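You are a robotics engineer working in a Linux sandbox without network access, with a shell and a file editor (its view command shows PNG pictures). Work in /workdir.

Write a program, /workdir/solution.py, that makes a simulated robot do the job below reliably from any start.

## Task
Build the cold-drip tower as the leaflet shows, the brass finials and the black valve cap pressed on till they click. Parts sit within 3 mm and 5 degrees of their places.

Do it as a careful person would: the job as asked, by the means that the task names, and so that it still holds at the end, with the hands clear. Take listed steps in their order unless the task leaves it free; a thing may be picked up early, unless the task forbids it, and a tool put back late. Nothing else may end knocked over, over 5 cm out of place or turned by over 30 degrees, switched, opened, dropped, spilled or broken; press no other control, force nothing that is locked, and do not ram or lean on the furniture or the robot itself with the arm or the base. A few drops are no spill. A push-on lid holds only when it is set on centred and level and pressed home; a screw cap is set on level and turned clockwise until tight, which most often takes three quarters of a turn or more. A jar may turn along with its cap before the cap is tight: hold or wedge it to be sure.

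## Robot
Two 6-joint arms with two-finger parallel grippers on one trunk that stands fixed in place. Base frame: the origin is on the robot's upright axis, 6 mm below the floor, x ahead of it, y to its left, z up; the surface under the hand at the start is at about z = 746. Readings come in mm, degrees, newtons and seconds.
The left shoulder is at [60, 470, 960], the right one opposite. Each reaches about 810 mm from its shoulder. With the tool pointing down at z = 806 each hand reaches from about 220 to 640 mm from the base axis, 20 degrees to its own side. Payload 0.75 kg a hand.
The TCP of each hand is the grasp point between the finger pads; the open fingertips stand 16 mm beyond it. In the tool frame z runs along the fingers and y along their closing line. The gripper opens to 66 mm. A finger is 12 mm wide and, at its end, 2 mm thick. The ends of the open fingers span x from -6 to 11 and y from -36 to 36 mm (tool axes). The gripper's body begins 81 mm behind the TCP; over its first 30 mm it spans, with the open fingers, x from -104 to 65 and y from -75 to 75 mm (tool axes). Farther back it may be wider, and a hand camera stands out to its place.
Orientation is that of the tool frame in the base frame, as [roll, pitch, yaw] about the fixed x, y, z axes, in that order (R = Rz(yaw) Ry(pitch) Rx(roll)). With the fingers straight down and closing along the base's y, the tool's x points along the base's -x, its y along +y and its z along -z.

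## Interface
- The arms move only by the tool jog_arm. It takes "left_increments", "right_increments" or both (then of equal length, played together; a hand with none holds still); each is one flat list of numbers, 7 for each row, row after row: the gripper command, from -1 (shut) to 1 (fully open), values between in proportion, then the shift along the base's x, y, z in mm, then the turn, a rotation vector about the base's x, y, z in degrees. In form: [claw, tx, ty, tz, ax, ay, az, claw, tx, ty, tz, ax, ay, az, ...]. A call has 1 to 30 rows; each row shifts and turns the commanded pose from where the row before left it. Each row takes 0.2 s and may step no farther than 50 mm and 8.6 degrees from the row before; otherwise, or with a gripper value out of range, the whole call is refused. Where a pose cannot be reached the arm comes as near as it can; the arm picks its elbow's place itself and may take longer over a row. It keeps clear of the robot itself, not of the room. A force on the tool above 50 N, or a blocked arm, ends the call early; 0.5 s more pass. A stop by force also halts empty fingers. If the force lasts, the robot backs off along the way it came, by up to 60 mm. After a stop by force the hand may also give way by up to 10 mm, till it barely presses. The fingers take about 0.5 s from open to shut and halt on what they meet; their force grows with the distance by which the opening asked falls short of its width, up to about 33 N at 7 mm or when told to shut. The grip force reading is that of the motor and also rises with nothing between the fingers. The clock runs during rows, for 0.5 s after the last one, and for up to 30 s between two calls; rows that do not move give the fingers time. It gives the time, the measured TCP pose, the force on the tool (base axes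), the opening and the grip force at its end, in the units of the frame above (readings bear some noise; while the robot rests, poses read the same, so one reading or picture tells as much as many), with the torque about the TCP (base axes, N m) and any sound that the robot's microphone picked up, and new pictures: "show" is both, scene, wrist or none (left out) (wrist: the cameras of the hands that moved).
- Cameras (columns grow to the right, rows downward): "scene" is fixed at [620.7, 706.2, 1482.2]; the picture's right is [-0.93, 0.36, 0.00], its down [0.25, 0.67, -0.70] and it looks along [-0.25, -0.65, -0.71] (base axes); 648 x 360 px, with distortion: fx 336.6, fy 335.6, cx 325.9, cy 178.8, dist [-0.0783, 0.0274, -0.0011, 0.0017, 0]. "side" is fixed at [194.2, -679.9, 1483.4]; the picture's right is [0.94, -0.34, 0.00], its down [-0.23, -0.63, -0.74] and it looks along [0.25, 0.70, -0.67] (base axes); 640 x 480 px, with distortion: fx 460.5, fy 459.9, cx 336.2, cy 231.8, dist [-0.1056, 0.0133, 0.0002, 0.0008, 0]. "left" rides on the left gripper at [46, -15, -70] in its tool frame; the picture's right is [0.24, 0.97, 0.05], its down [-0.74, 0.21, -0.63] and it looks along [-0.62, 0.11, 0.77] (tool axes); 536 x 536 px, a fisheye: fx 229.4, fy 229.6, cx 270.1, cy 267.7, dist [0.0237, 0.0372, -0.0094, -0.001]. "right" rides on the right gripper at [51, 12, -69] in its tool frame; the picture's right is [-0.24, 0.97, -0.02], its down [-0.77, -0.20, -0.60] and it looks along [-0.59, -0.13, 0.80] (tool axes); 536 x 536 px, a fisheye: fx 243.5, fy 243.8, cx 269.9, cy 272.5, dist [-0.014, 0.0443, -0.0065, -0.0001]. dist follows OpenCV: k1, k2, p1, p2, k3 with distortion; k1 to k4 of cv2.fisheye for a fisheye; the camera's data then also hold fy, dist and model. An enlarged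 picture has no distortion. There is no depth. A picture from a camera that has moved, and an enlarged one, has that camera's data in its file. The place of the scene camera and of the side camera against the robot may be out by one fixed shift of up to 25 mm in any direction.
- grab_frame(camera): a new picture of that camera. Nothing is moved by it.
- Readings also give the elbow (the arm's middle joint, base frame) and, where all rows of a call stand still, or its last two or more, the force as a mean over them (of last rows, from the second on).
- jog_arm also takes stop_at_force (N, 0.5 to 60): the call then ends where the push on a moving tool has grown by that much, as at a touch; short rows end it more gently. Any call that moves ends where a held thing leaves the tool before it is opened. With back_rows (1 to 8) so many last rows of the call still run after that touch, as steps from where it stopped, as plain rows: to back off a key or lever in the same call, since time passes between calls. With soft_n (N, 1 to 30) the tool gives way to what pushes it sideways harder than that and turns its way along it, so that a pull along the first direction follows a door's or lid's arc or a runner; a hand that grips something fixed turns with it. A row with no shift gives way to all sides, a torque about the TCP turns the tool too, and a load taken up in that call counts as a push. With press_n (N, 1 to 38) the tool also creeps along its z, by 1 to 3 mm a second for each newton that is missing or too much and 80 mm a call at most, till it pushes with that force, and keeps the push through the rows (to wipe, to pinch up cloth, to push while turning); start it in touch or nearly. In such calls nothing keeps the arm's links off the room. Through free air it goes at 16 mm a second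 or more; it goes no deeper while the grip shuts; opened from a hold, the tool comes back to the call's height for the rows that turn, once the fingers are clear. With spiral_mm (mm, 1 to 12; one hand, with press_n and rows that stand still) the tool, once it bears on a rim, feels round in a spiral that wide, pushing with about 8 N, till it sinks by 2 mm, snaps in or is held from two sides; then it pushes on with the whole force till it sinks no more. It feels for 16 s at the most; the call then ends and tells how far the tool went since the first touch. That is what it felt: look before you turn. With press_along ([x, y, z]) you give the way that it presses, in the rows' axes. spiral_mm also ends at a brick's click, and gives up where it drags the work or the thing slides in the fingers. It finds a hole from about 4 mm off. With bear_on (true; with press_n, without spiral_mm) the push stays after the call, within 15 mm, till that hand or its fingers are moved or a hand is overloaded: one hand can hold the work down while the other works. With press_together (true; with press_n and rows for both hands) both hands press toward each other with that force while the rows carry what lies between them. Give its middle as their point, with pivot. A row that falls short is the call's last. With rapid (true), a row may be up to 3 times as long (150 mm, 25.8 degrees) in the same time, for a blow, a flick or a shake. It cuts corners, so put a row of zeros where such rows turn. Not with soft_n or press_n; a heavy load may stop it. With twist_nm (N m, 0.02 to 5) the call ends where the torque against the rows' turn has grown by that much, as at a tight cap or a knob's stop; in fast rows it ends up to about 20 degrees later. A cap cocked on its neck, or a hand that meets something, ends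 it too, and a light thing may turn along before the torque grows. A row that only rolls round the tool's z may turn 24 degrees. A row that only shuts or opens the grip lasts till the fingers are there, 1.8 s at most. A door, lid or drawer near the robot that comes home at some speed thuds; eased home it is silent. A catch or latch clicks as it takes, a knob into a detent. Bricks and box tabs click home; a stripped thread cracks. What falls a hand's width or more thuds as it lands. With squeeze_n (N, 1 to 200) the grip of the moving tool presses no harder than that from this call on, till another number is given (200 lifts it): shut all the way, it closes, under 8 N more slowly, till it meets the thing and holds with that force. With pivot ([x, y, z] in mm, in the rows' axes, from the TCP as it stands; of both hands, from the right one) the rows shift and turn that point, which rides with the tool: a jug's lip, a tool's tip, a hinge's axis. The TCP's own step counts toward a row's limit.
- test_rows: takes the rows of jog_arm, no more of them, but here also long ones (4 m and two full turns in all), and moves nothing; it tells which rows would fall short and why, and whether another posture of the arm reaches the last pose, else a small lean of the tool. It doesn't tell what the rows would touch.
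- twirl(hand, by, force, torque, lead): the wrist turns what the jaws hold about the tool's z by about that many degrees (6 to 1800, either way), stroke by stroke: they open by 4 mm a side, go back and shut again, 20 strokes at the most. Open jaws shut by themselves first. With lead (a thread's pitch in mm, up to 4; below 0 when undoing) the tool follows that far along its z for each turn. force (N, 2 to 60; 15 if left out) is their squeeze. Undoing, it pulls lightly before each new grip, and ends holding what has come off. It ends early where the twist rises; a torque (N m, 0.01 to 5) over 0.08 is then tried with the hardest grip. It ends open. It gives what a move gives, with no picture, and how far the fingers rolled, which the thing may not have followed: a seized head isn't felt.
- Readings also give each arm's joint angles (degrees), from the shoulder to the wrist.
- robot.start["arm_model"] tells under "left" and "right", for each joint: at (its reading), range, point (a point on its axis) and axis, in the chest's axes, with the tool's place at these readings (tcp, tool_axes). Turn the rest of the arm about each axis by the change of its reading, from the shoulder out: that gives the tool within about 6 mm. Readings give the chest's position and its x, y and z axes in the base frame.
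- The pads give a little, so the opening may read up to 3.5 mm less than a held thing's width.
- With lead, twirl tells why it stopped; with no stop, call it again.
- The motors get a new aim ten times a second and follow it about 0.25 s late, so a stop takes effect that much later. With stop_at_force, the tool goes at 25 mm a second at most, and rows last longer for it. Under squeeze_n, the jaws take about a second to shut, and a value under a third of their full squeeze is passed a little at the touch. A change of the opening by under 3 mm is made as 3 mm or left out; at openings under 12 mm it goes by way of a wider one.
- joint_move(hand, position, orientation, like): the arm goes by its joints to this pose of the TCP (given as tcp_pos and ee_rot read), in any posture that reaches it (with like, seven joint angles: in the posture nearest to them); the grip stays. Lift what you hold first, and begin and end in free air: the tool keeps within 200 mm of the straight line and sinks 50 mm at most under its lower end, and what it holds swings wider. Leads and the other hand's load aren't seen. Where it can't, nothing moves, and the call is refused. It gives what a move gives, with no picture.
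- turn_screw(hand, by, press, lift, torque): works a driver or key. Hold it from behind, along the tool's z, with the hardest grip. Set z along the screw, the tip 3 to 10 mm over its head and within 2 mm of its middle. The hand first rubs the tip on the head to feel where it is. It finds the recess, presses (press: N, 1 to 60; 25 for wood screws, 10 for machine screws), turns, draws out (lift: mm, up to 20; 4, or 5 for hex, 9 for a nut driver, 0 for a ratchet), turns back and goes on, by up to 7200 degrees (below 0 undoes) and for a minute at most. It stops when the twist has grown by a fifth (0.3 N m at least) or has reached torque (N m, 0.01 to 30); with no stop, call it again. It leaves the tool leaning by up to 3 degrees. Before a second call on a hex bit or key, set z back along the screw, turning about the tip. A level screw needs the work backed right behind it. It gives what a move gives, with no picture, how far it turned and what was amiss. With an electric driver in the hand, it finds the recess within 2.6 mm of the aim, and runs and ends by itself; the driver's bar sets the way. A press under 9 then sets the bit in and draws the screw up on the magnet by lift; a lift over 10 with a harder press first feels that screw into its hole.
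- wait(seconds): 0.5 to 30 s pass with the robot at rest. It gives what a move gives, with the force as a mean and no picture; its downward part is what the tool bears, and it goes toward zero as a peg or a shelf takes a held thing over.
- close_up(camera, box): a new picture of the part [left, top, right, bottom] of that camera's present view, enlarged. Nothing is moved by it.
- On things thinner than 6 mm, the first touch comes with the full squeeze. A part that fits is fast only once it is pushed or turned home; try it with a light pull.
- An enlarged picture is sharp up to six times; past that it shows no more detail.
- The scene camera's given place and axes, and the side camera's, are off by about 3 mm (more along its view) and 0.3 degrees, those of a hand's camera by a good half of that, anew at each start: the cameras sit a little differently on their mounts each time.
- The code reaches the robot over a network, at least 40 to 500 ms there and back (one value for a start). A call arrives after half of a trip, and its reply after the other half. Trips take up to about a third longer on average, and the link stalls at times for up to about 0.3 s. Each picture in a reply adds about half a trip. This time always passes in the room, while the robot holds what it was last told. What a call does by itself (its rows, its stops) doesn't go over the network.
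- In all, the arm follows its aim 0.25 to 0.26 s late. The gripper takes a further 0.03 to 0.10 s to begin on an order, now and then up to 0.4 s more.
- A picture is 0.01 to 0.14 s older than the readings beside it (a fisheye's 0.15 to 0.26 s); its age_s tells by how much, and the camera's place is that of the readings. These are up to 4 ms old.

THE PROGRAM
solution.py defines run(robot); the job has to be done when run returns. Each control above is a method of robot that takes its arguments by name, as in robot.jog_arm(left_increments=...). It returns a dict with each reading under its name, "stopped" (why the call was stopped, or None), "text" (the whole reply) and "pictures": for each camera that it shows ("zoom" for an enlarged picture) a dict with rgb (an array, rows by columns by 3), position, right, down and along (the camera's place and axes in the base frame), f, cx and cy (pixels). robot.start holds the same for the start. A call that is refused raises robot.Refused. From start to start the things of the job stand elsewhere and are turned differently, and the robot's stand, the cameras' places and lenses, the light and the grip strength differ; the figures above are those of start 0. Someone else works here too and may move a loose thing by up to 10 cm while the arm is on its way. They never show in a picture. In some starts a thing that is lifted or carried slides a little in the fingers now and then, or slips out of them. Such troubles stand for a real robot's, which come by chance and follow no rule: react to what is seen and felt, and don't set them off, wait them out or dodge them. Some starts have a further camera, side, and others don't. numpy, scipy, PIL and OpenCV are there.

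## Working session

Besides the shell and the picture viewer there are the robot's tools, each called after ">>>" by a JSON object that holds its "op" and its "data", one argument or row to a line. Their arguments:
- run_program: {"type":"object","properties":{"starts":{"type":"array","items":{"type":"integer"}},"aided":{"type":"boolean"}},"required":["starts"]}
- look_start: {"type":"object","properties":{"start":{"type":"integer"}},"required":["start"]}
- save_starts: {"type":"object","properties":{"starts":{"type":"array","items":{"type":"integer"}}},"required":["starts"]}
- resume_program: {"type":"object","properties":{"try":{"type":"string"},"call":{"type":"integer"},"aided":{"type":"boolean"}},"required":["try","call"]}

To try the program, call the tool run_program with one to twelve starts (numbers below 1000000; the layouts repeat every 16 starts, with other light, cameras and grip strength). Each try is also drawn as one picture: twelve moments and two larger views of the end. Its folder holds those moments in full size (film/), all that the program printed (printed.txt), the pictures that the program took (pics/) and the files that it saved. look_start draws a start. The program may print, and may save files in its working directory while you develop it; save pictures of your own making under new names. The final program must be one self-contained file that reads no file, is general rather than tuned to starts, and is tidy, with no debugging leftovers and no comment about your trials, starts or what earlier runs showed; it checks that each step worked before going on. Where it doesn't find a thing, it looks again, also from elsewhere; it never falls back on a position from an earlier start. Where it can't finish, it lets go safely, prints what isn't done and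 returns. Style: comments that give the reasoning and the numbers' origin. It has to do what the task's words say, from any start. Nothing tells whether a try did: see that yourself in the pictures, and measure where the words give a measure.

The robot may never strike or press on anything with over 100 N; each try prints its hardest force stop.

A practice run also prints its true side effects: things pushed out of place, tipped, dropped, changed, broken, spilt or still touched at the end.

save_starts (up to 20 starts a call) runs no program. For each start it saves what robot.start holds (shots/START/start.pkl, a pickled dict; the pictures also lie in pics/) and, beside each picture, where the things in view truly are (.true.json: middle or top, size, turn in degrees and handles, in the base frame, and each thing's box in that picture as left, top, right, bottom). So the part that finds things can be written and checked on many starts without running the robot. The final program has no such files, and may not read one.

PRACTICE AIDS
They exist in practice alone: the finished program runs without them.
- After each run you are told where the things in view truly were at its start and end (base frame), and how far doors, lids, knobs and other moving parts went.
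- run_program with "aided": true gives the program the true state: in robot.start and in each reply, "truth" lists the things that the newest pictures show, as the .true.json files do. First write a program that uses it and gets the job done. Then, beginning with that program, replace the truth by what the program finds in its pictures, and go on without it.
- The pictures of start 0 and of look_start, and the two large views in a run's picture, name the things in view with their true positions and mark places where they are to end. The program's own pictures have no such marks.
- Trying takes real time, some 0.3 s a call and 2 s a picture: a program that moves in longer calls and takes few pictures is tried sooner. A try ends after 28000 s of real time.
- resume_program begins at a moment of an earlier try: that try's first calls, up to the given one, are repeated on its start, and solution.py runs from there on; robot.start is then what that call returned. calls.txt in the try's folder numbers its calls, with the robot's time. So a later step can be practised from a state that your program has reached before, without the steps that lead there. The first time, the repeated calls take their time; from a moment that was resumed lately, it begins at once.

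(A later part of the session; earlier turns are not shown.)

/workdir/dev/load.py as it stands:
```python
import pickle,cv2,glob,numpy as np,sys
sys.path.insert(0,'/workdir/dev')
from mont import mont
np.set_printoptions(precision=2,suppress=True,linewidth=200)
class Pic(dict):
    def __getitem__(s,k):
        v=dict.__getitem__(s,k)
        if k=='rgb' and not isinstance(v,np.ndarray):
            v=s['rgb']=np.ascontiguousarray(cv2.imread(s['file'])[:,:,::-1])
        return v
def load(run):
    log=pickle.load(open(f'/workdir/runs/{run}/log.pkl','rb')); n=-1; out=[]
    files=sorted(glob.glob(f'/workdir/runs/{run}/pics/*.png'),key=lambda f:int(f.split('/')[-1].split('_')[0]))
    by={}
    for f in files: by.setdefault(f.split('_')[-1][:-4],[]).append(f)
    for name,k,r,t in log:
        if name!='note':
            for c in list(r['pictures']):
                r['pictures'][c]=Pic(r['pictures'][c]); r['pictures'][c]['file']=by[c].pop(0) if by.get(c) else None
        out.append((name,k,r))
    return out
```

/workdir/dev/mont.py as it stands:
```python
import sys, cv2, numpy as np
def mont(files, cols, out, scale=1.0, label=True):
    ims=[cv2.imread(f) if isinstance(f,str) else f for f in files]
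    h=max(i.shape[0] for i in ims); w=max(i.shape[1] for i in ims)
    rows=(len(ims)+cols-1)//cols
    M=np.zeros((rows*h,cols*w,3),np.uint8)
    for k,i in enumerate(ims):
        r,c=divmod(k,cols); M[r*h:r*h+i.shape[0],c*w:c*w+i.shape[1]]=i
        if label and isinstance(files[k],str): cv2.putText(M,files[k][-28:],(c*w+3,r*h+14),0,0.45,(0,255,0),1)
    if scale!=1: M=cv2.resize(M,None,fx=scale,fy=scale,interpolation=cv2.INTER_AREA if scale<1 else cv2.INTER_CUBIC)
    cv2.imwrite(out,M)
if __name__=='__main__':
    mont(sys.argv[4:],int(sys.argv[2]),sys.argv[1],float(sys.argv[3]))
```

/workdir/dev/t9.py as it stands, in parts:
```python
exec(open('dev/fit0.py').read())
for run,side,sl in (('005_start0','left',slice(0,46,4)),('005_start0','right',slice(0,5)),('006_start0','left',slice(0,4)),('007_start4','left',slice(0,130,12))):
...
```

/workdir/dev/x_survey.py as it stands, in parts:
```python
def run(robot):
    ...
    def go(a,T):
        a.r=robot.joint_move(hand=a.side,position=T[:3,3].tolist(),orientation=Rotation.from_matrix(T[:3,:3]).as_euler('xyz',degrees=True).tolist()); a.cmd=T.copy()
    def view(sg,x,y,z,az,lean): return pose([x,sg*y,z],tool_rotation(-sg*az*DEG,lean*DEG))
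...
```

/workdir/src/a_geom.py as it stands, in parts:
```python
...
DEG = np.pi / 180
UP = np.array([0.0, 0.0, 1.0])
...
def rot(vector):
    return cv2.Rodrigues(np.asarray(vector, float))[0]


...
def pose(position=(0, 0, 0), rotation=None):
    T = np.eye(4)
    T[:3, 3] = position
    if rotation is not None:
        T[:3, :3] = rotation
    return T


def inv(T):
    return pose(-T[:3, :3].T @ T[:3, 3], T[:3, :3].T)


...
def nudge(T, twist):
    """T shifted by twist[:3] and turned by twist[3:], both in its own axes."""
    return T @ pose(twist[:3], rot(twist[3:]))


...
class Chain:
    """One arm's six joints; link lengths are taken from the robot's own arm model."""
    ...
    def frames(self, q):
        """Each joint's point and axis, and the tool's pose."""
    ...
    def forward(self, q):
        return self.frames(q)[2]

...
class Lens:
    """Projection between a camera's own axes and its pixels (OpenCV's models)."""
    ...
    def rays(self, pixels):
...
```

View /workdir/out/m.png

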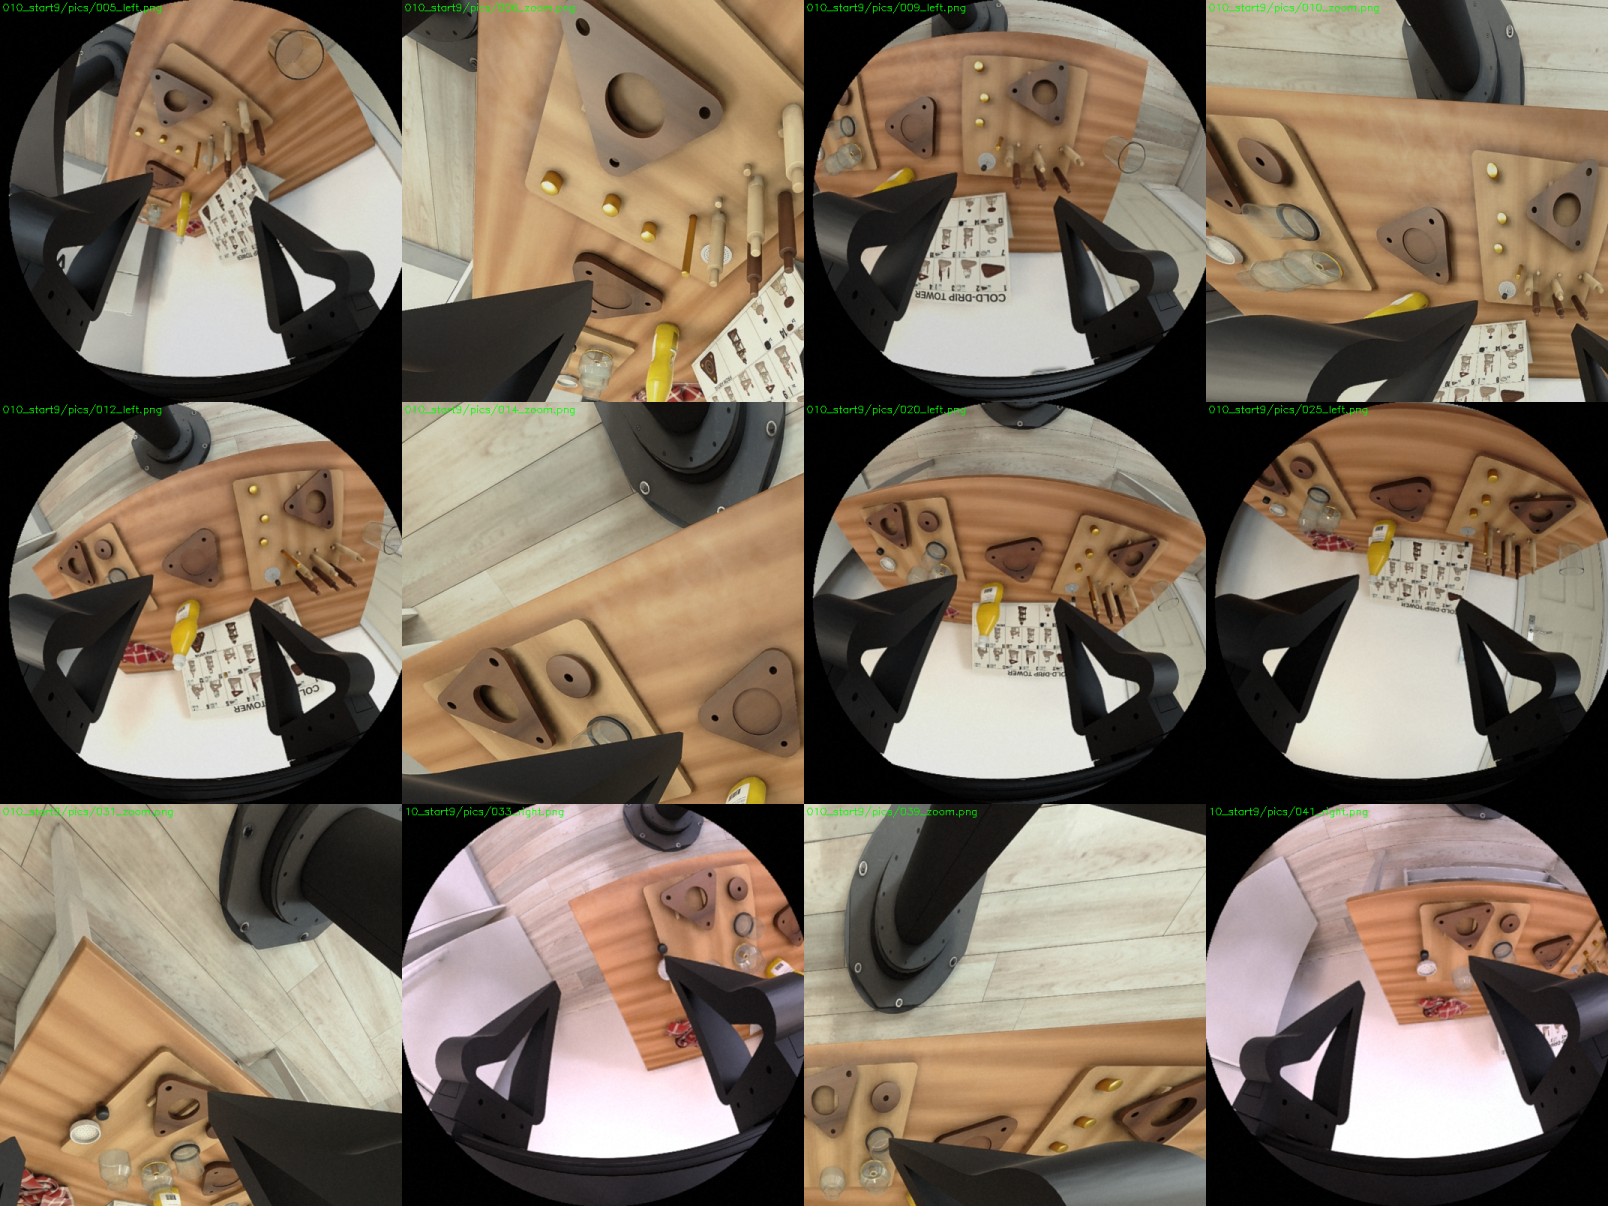

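View /workdir/out/m2.png

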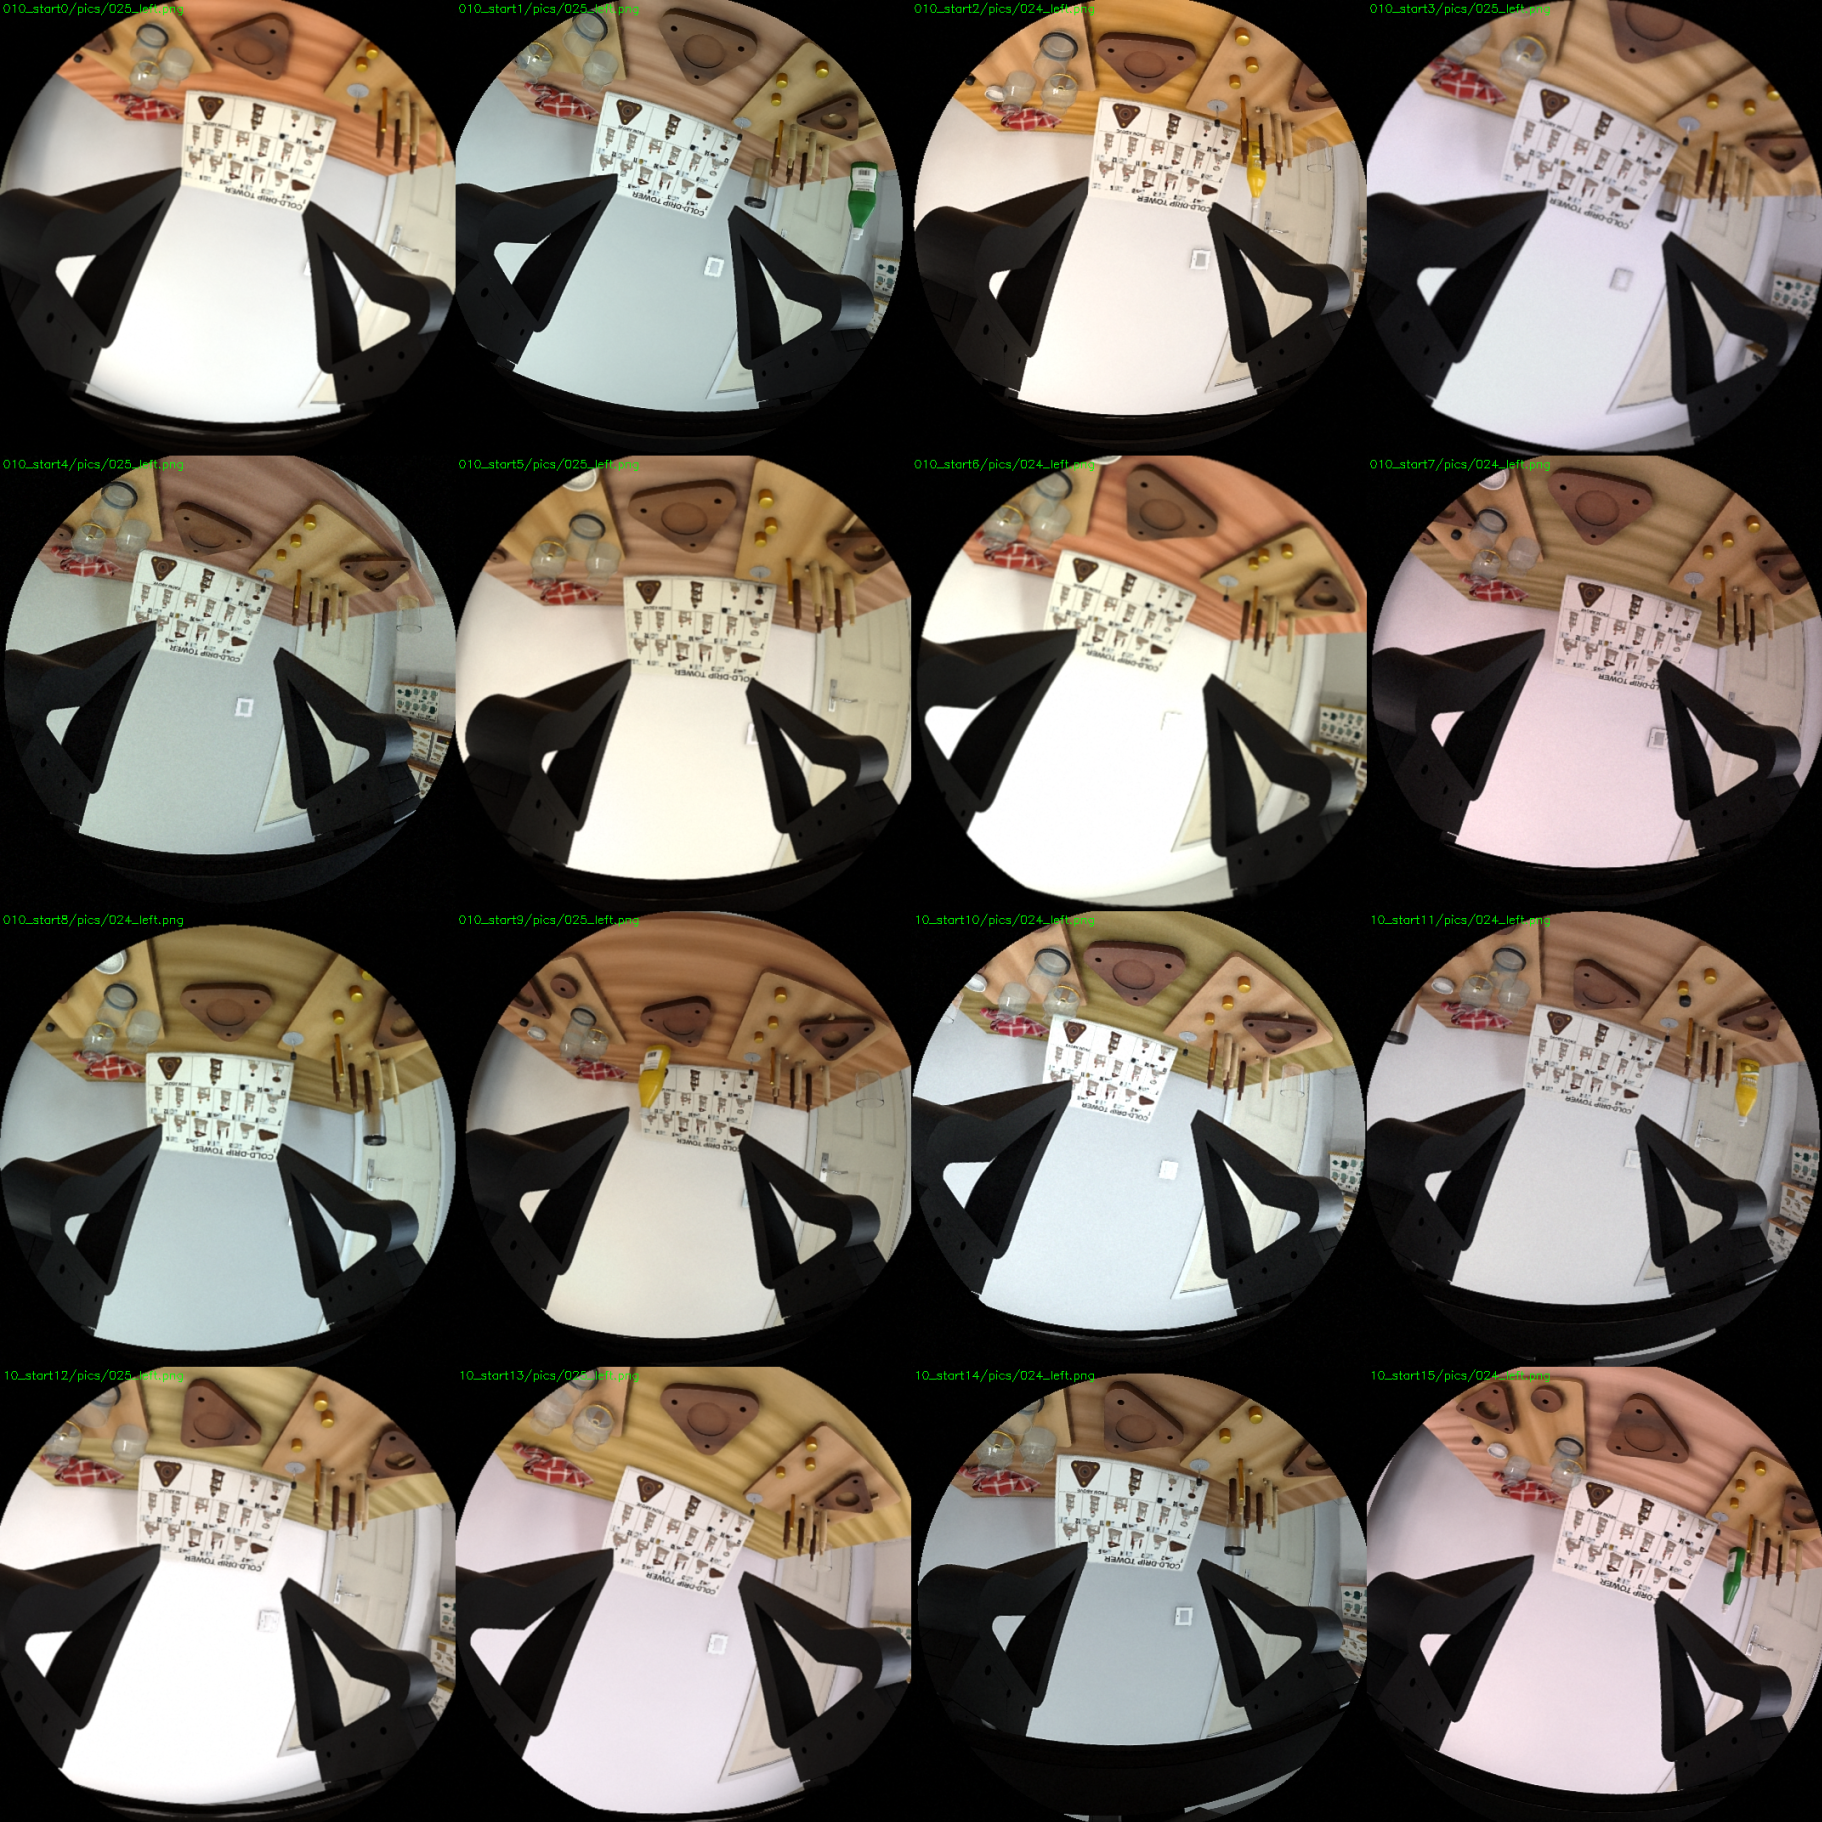

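```bash
cd /workdir && python3 - <<'EOF'
import sys; sys.path.insert(0,'dev')
from load import *
ims=[cv2.imread([p['file'] for n,k,r in load(f'010_start{i}')[1:] for p in r['pictures'].values()][14])[::-1,::-1].copy() for i in range(16)]
sift=cv2.SIFT_create(); ref=ims[5]; k0,d0=sift.detectAndCompute(ref,None); out=[]
for im in ims:
    k,d=sift.detectAndCompute(im,None); m=[a for a,b in cv2.BFMatcher().knnMatch(d,d0,2) if a.distance<.8*b.distance]
    H,inl=cv2.findHomography(np.float32([k[a.queryIdx].pt for a in m]),np.float32([k0[a.trainIdx].pt for a in m]),cv2.RANSAC,2)
    out.append(cv2.warpPerspective(im,H,ref.shape[1::-1]))
    if im is ims[0]: P=np.float32([k0[a.trainIdx].pt for a in m])[inl[:,0]>0]
a=np.maximum(P.min(0).astype(int)-10,0); b=P.max(0).astype(int)+10
mont([o[a[1]:b[1],a[0]:b[0]] for o in out],4,'out/m2.png',1.0)
EOF
```

```text
(no output)
```

View /workdir/out/m2.png

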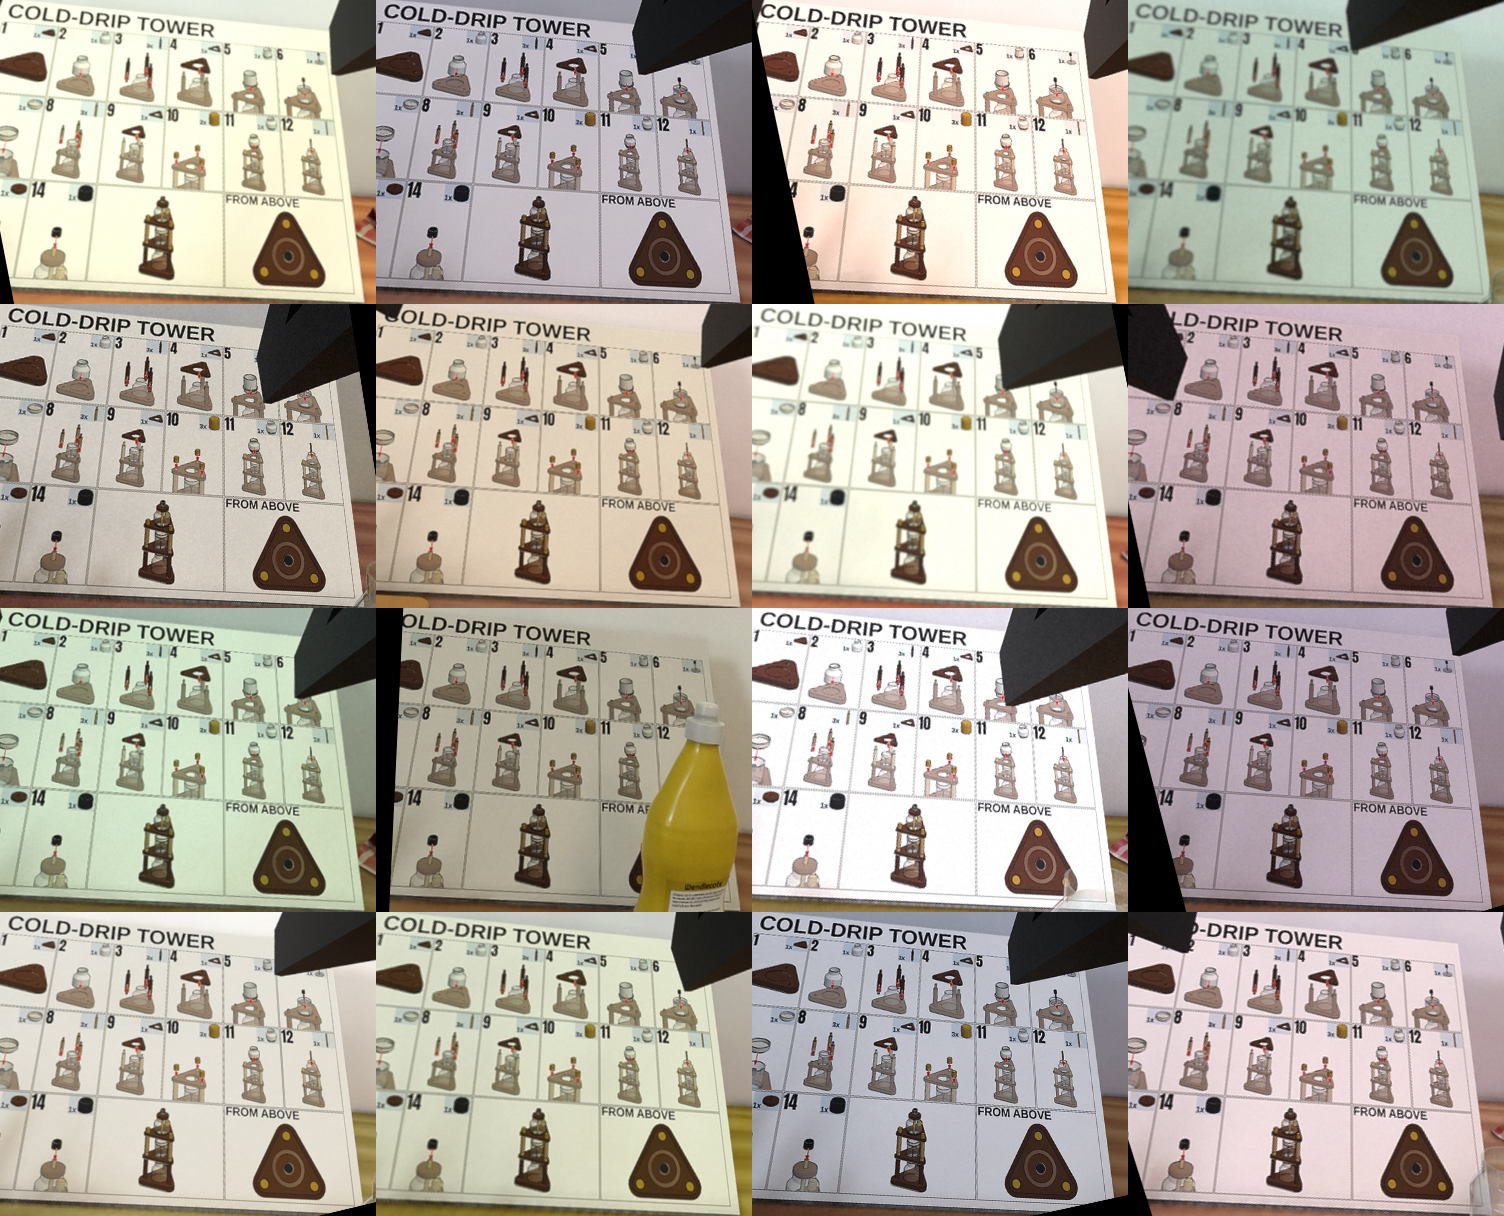

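```bash
cd /workdir && python3 - <<'EOF'
exec(open('dev/fit0.py').read())
L=load('010_start9'); ims=[]
for n,k,r in L[1:]:
    for c,p in r['pictures'].items():
        if c=='zoom':
            print(k,p['file'][-12:],p['rgb'].shape,p['f'],p['cx'],p['cy'],p['position'],p['along'],raw['position'],raw['along'],dict.__getitem__(load('010_start9')[L.index((n,k,r))][2]['pictures'][c],'rgb') if 0 else '')
            a=raw['rgb'][:,:,::-1].copy(); b=k['box']; cv2.rectangle(a,b[:2],b[2:],(0,255,0)); ims+=[a,p['rgb'][:,:,::-1]]
        else: raw=p
mont(ims[2:4]+ims[6:8]+ims[16:20],4,'out/m.png',.6)
EOF
```

```text
{'camera': 'left', 'box': [133, 107, 327, 301]} 006_zoom.png (536, 536, 3) 453.6 420.2 455.8 [ 365.   634.4 1118.9] [ 0.56 -0.62 -0.54] [ 365.   634.4 1118.9] [ 0.56 -0.62 -0.54] 
{'camera': 'left', 'box': [112, 29, 350, 267]} 010_zoom.png (536, 536, 3) 203.8 437.0 437.0 [ 453.8  385.2 1159.1] [ 0.51  0.19 -0.84] [ 453.7  385.2 1159.1] [ 0.51  0.19 -0.84] 
{'camera': 'left', 'box': [233, 62, 460, 288]} 013_zoom.png (536, 536, 3) 219.9 64.1 471.5 [ 398.7  207.1 1154.8] [ 0.58 -0.01 -0.82] [ 398.7  207.1 1154.8] [ 0.58 -0.01 -0.82] 
{'camera': 'left', 'box': [95, 83, 293, 281]} 014_zoom.png (536, 536, 3) 369.9 509.8 506.8 [ 398.7  207.1 1154.8] [ 0.58 -0.01 -0.82] [ 398.7  207.1 1154.8] [ 0.58 -0.01 -0.82] 
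{'camera': 'left', 'box': [152, 65, 379, 292]} 018_zoom.png (536, 536, 3) 357.1 310.7 490.0 [ 258.4  375.8 1110.8] [ 0.84 -0.03 -0.55] [ 258.4  375.8 1110.8] [ 0.84 -0.03 -0.55] 
{'camera': 'left', 'box': [272, 114, 468, 310]} 021_zoom.png (536, 536, 3) 404.5 18.4 429.9 [ 246.7   97.4 1107.3] [ 0.82  0.19 -0.54] [ 246.7   97.4 1107.3] [ 0.82  0.19 -0.54] 
{'camera': 'left', 'box': [136, 66, 339, 269]} 022_zoom.png (536, 536, 3) 378.8 392.0 533.0 [ 246.7   97.4 1107.3] [ 0.82  0.19 -0.54] [ 246.7   97.4 1107.3] [ 0.82  0.19 -0.54] 
{'camera': 'left', 'box': [169, 139, 326, 295]} 026_zoom.png (536, 536, 3) 631.6 388.4 448.1 [ 197.3  160.3 1040.6] [ 0.98  0.19 -0.06] [ 197.3  160.3 1040.6] [ 0.98  0.19 -0.06] 
{'camera': 'right', 'box': [211, 71, 425, 285]} 031_zoom.png (536, 536, 3) 402.0 134.7 487.0 [ 371.6 -630.6 1118.9] [ 0.55  0.67 -0.5 ] [ 371.6 -630.6 1118.9] [ 0.55  0.67 -0.5 ] 
{'camera': 'right', 'box': [187, 0, 448, 249]} 034_zoom.png (536, 536, 3) 194.0 119.9 415.8 [ 460.  -391.  1157.4] [ 0.55 -0.15 -0.82] [ 460.  -391.  1157.4] [ 0.55 -0.15 -0.82] 
{'camera': 'right', 'box': [66, 19, 315, 268]} 038_zoom.png (536, 536, 3) 220.6 473.0 473.0 [ 405.9 -207.3 1153.9] [ 0.61  0.06 -0.79] [ 405.9 -207.3 1153.9] [ 0.61  0.06 -0.79] 
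{'camera': 'right', 'box': [249, 46, 465, 263]} 039_zoom.png (536, 536, 3) 236.2 29.4 506.3 [ 405.9 -207.3 1153.9] [ 0.61  0.06 -0.79] [ 405.9 -207.3 1153.9] [ 0.61  0.06 -0.79] 
{'camera': 'right', 'box': [153, 26, 404, 276]} 042_zoom.png (536, 536, 3) 300.6 246.5 511.0 [ 264.7 -378.8 1111.2] [ 0.86  0.07 -0.51] [ 264.7 -378.8 1111.3] [ 0.86  0.07 -0.51] 
{'camera': 'right', 'box': [55, 79, 272, 296]} 046_zoom.png (536, 536, 3) 227.9 488.6 488.6 [ 253.3  -99.8 1107.6] [ 0.85 -0.16 -0.5 ] [ 253.3  -99.9 1107.6] [ 0.85 -0.16 -0.5 ] 
{'camera': 'right', 'box': [197, 28, 421, 252]} 047_zoom.png (536, 536, 3) 204.9 96.5 439.1 [ 253.3  -99.8 1107.6] [ 0.85 -0.16 -0.5 ] [ 253.3  -99.9 1107.6] [ 0.85 -0.16 -0.5 ] 
```

View /workdir/out/m.png

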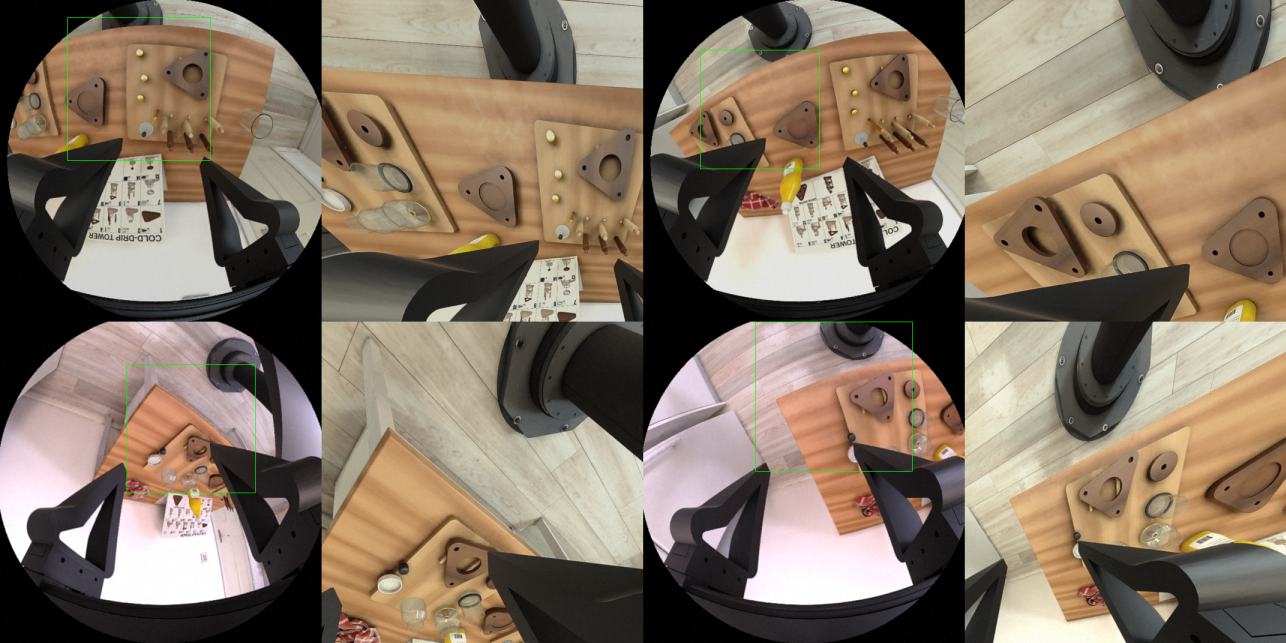

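```bash
cd /workdir
python3 - <<'EOF'
exec(open('dev/fit0.py').read())
L=load('010_start9'); ch=Chain(L[0][2],'left'); print(ch.limits/DEG, Chain(L[0][2],'right').limits/DEG)
print({k:v for k,v in dict(L[0][2]['pictures']['left']).items()})
for n,k,r in L[1:24]:
    for c,p in r['pictures'].items():
        if c=='zoom':
            l,t,rr,b=k['box']; u=np.array([(x,y) for x in (l,(l+rr)/2,rr) for y in (t,(t+b)/2,b)]); d=Lens(raw).rays(u); f=d[:,:2]/d[:,2:]
            print(f.min(0),f.max(0),'|',-np.array([p['cx'],p['cy']])/p['f'],(536-np.array([p['cx'],p['cy']]))/p['f'])
        else: raw=p
print([ (n,list(r.keys())) for n,k,r in L[5:7]])
EOF
cat > src/c_belief.py <<'EOF'
# ---------------------------------------------------------------- what is known, and how well
# The hands lie up to 6 degrees from where they are read, while a post has 0.35 mm of play in its
# hole. So one Kalman filter holds the arms' errors, the kit's scale and every part's pose together,
# and each picture of a part corrects them all.

def adjoint(T):
    """Carries a twist from T's own axes into those that T is given in."""
    A = np.zeros((6, 6))
    A[:3, :3] = A[3:, 3:] = T[:3, :3]
    A[:3, 3:] = np.cross(T[:3, 3], T[:3, :3].T).T
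    return A


def spread(mm, degrees):
    """Standard deviations of a twist; each argument is one figure or one for each axis."""
    return np.r_[np.ones(3) * mm, np.ones(3) * degrees * DEG]


class Frame:
    """A pose T, and the twist J (own axes) that each of the filter's unknowns would give it."""

    def __init__(self, T, J=None):
        self.T, self.J = T, np.zeros((6, Belief.SIZE)) if J is None else J

    def __matmul__(self, other):
        return Frame(self.T @ other.T, adjoint(inv(other.T)) @ self.J + other.J)

    def inverse(self):
        return Frame(inv(self.T), -adjoint(self.T) @ self.J)


class Belief:
    SIZE = 200              # room for the scale, the table, two arms, two trays and 19 parts

    def __init__(self):
        self.x = np.zeros(self.SIZE)
        self.P = np.zeros((self.SIZE, self.SIZE))
        self.used = 0
        self.add([0.05, 10.0])                          # logarithm of the scale; the table's height
        self.x[1] = 742.0                               # the task's figure, give or take the stand's centimetre

    @property
    def scale(self):
        return np.exp(self.x[0])

    @property
    def table(self):
        return self.x[1]

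    def add(self, sigmas):
        slot = slice(self.used, self.used + len(sigmas))
        self.used = slot.stop
        self.P[slot, slot] = np.diag(np.square(sigmas))
        return slot

    def scaled(self, frame, power):
        """The frame with its lengths turned from the kit's units into mm (power 1) or back (-1)."""
        T, J = frame.T.copy(), frame.J.copy()
        T[:3, 3] *= self.scale ** power
        J[:3] *= self.scale ** power
        J[:3, 0] += power * T[:3, :3].T @ T[:3, 3]
        return Frame(T, J)

    def covariance(self, frame):
        return frame.J @ self.P @ frame.J.T

    def learn(self, J, information, pull):
        """Kalman's update in a form that allows a measurement to say nothing about some directions."""
        PJ = self.P @ J.T
        gain = PJ @ np.linalg.inv(np.eye(len(J)) + information @ J @ PJ)
        self.x += gain @ pull
        self.P -= gain @ information @ PJ.T
        self.P = (self.P + self.P.T) / 2

    def assume(self, J, missing, sigmas):
        weights = 1 / np.square(sigmas)
        self.learn(J, np.diag(weights), weights * missing)

    def rests(self, frame, level, mm, degrees):
        """Takes in that a part stands upright at this level (kit's units) above the table."""
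        R = frame.T[:3, :3]
        J = np.vstack([R[2] @ frame.J[:3], R[:2] @ frame.J[3:]])
        J[0, :2] -= level * self.scale, 1
        missing = np.r_[self.table + level * self.scale - frame.T[2, 3], np.cross(R[:, 2], UP)[:2]]
        self.assume(J, missing, [mm, degrees * DEG, degrees * DEG])


class Link:
    """A pose among the filter's unknowns."""

    def __init__(self, belief, T, sigmas):
        self.belief, self.anchor, self.slot = belief, T, belief.add(sigmas)

    def frame(self):
        twist = self.belief.x[self.slot]
        frame = Frame(nudge(self.anchor, twist))
        frame.J[:, self.slot] = np.eye(6)
        frame.J[:3, self.slot][:, :3] = rot(-twist[3:])
        return frame

    def become(self, frame, sigmas):
        """Takes over a frame's pose and its ties to the other unknowns, with some doubt on top."""
        P = self.belief.P
        own, ties = self.belief.covariance(frame), frame.J @ P
        P[self.slot], P[:, self.slot] = ties, ties.T
        P[self.slot, self.slot] = own
        self.anchor, self.belief.x[self.slot] = frame.T, 0
        self.loosen(sigmas)

    def loosen(self, sigmas):
        self.belief.P[self.slot, self.slot] += np.diag(np.square(sigmas))

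    def fade(self, kept, sigmas):
        """Forgets all but a share of what was learnt about an error of this size."""
        self.belief.x[self.slot] *= kept
        self.belief.P[self.slot] *= kept
        self.belief.P[:, self.slot] *= kept
        self.loosen(sigmas * np.sqrt(1 - kept ** 2))


class Calibration:
    """Where a hand and its camera truly are, given the joints' readings.

    Offsets of the joints, the arm's footing, sag under its weight and the camera's seat explain
    all but about half a millimetre; that rest is learnt afresh wherever the arm works.
    """
    REST = spread(0.5, 0.12)

    def __init__(self, belief, chain, mount):
        self.belief, self.chain = belief, chain
        self.joints = belief.add(np.r_[np.full(6, 2.5), 0.1, 0.15, 0.4] * DEG)      # sag: degrees per N m
        self.footing = Link(belief, pose(chain.shoulder), spread(5, 0.6))
        self.mount = Link(belief, mount, spread(2.5, 0.3))
        self.rest = Link(belief, pose(), self.REST)
        self.posture = np.zeros(6)

    def errors(self, q):
        """The joints' errors at this posture, as a matrix on their unknowns."""
        points, axes, T = self.chain.frames(q)
        middles = [(points[1] + 2 * points[2]) / 3, (points[2] + points[3]) / 2, points[3] + 90 * T[:3, 2]]
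        E = np.eye(6, 9)
        for k, joint in enumerate((1, 2, 4)):           # each link weighs about 7.5 N
            E[joint, 6 + k] = sum(axes[joint] @ np.cross(m - points[joint], -7.5e-3 * UP) for m in middles[k:])
        return E

    def tool(self, q, read):
        """The true tool frame; the pose reading supplies the digits that the joint readings lack."""
        E = self.errors(q)
        points, axes, T = self.chain.frames(q + E @ self.belief.x[self.joints])
        arm = Frame(pose(-self.chain.shoulder) @ T)
        arm.J[:, self.joints] = np.hstack([np.cross(axes, T[:3, 3] - points) @ T[:3, :3], axes @ T[:3, :3]]).T @ E
        return self.footing.frame() @ arm @ Frame(inv(self.chain.forward(q)) @ read) @ self.rest.frame()

    def readings_for(self, T):
        """The joint readings at which the tool truly has this pose, or None out of reach."""
        q = self.chain.inverse(pose(self.chain.shoulder) @ inv(self.footing.frame().T) @ T @ inv(self.rest.frame().T))
        if q is None:
            return None
        x = self.belief.x[self.joints]
        return q - self.errors(q - x[:6]) @ x

    def moved_to(self, q):
        self.rest.fade(np.exp(-np.abs(q - self.posture).max() / (40 * DEG)), self.REST)
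        self.posture = q


EOF
```

```text
[[-175.  175.]
 [-104.   70.]
 [   2.  178.]
 [-175.  175.]
 [-105.  126.]
 [-175.  175.]] [[-175.  175.]
 [-104.   70.]
 [   2.  178.]
 [-175.  175.]
 [-105.  126.]
 [-175.  175.]]
{'position': array([ 292.1,  216.7, 1082.4]), 'right': array([-0.27,  0.96,  0.06]), 'down': array([0.81, 0.2 , 0.55]), 'along': array([ 0.51,  0.19, -0.84]), 'f': 217.1, 'cx': 280.7, 'cy': 267.6, 'fy': 217.4, 'dist': array([ 0.06,  0.04, -0.01,  0.  ]), 'model': 'fisheye', 'age_s': 0.241, 'rgb': 1503101, 'file': '/workdir/runs/010_start9/pics/000_left.png'}
[-0.93 -1.01] [0.25 0.18] | [-0.93 -1.  ] [0.26 0.18]
[-1.47 -2.08] [ 0.48 -0.  ] | [-2.14 -2.14] [0.49 0.49]
[-0.29 -1.61] [1.4  0.11] | [-0.29 -2.14] [2.15 0.29]
[-1.38 -1.37] [0.07 0.08] | [-1.38 -1.37] [0.07 0.08]
[-0.87 -1.37] [0.63 0.12] | [-0.87 -1.37] [0.63 0.13]
[-0.05 -1.05] [1.28 0.25] | [-0.05 -1.06] [1.28 0.26]
[-1.01 -1.41] [0.36 0.01] | [-1.03 -1.41] [0.38 0.01]
[-0.62 -0.71] [0.23 0.14] | [-0.61 -0.71] [0.23 0.14]
[('grab_frame', ['stopped', 'text', 'taken', 'truth', 'pictures']), ('close_up', ['stopped', 'text', '2.09 times; it has an f, cx and cy of its own', 'truth', 'pictures'])]
```

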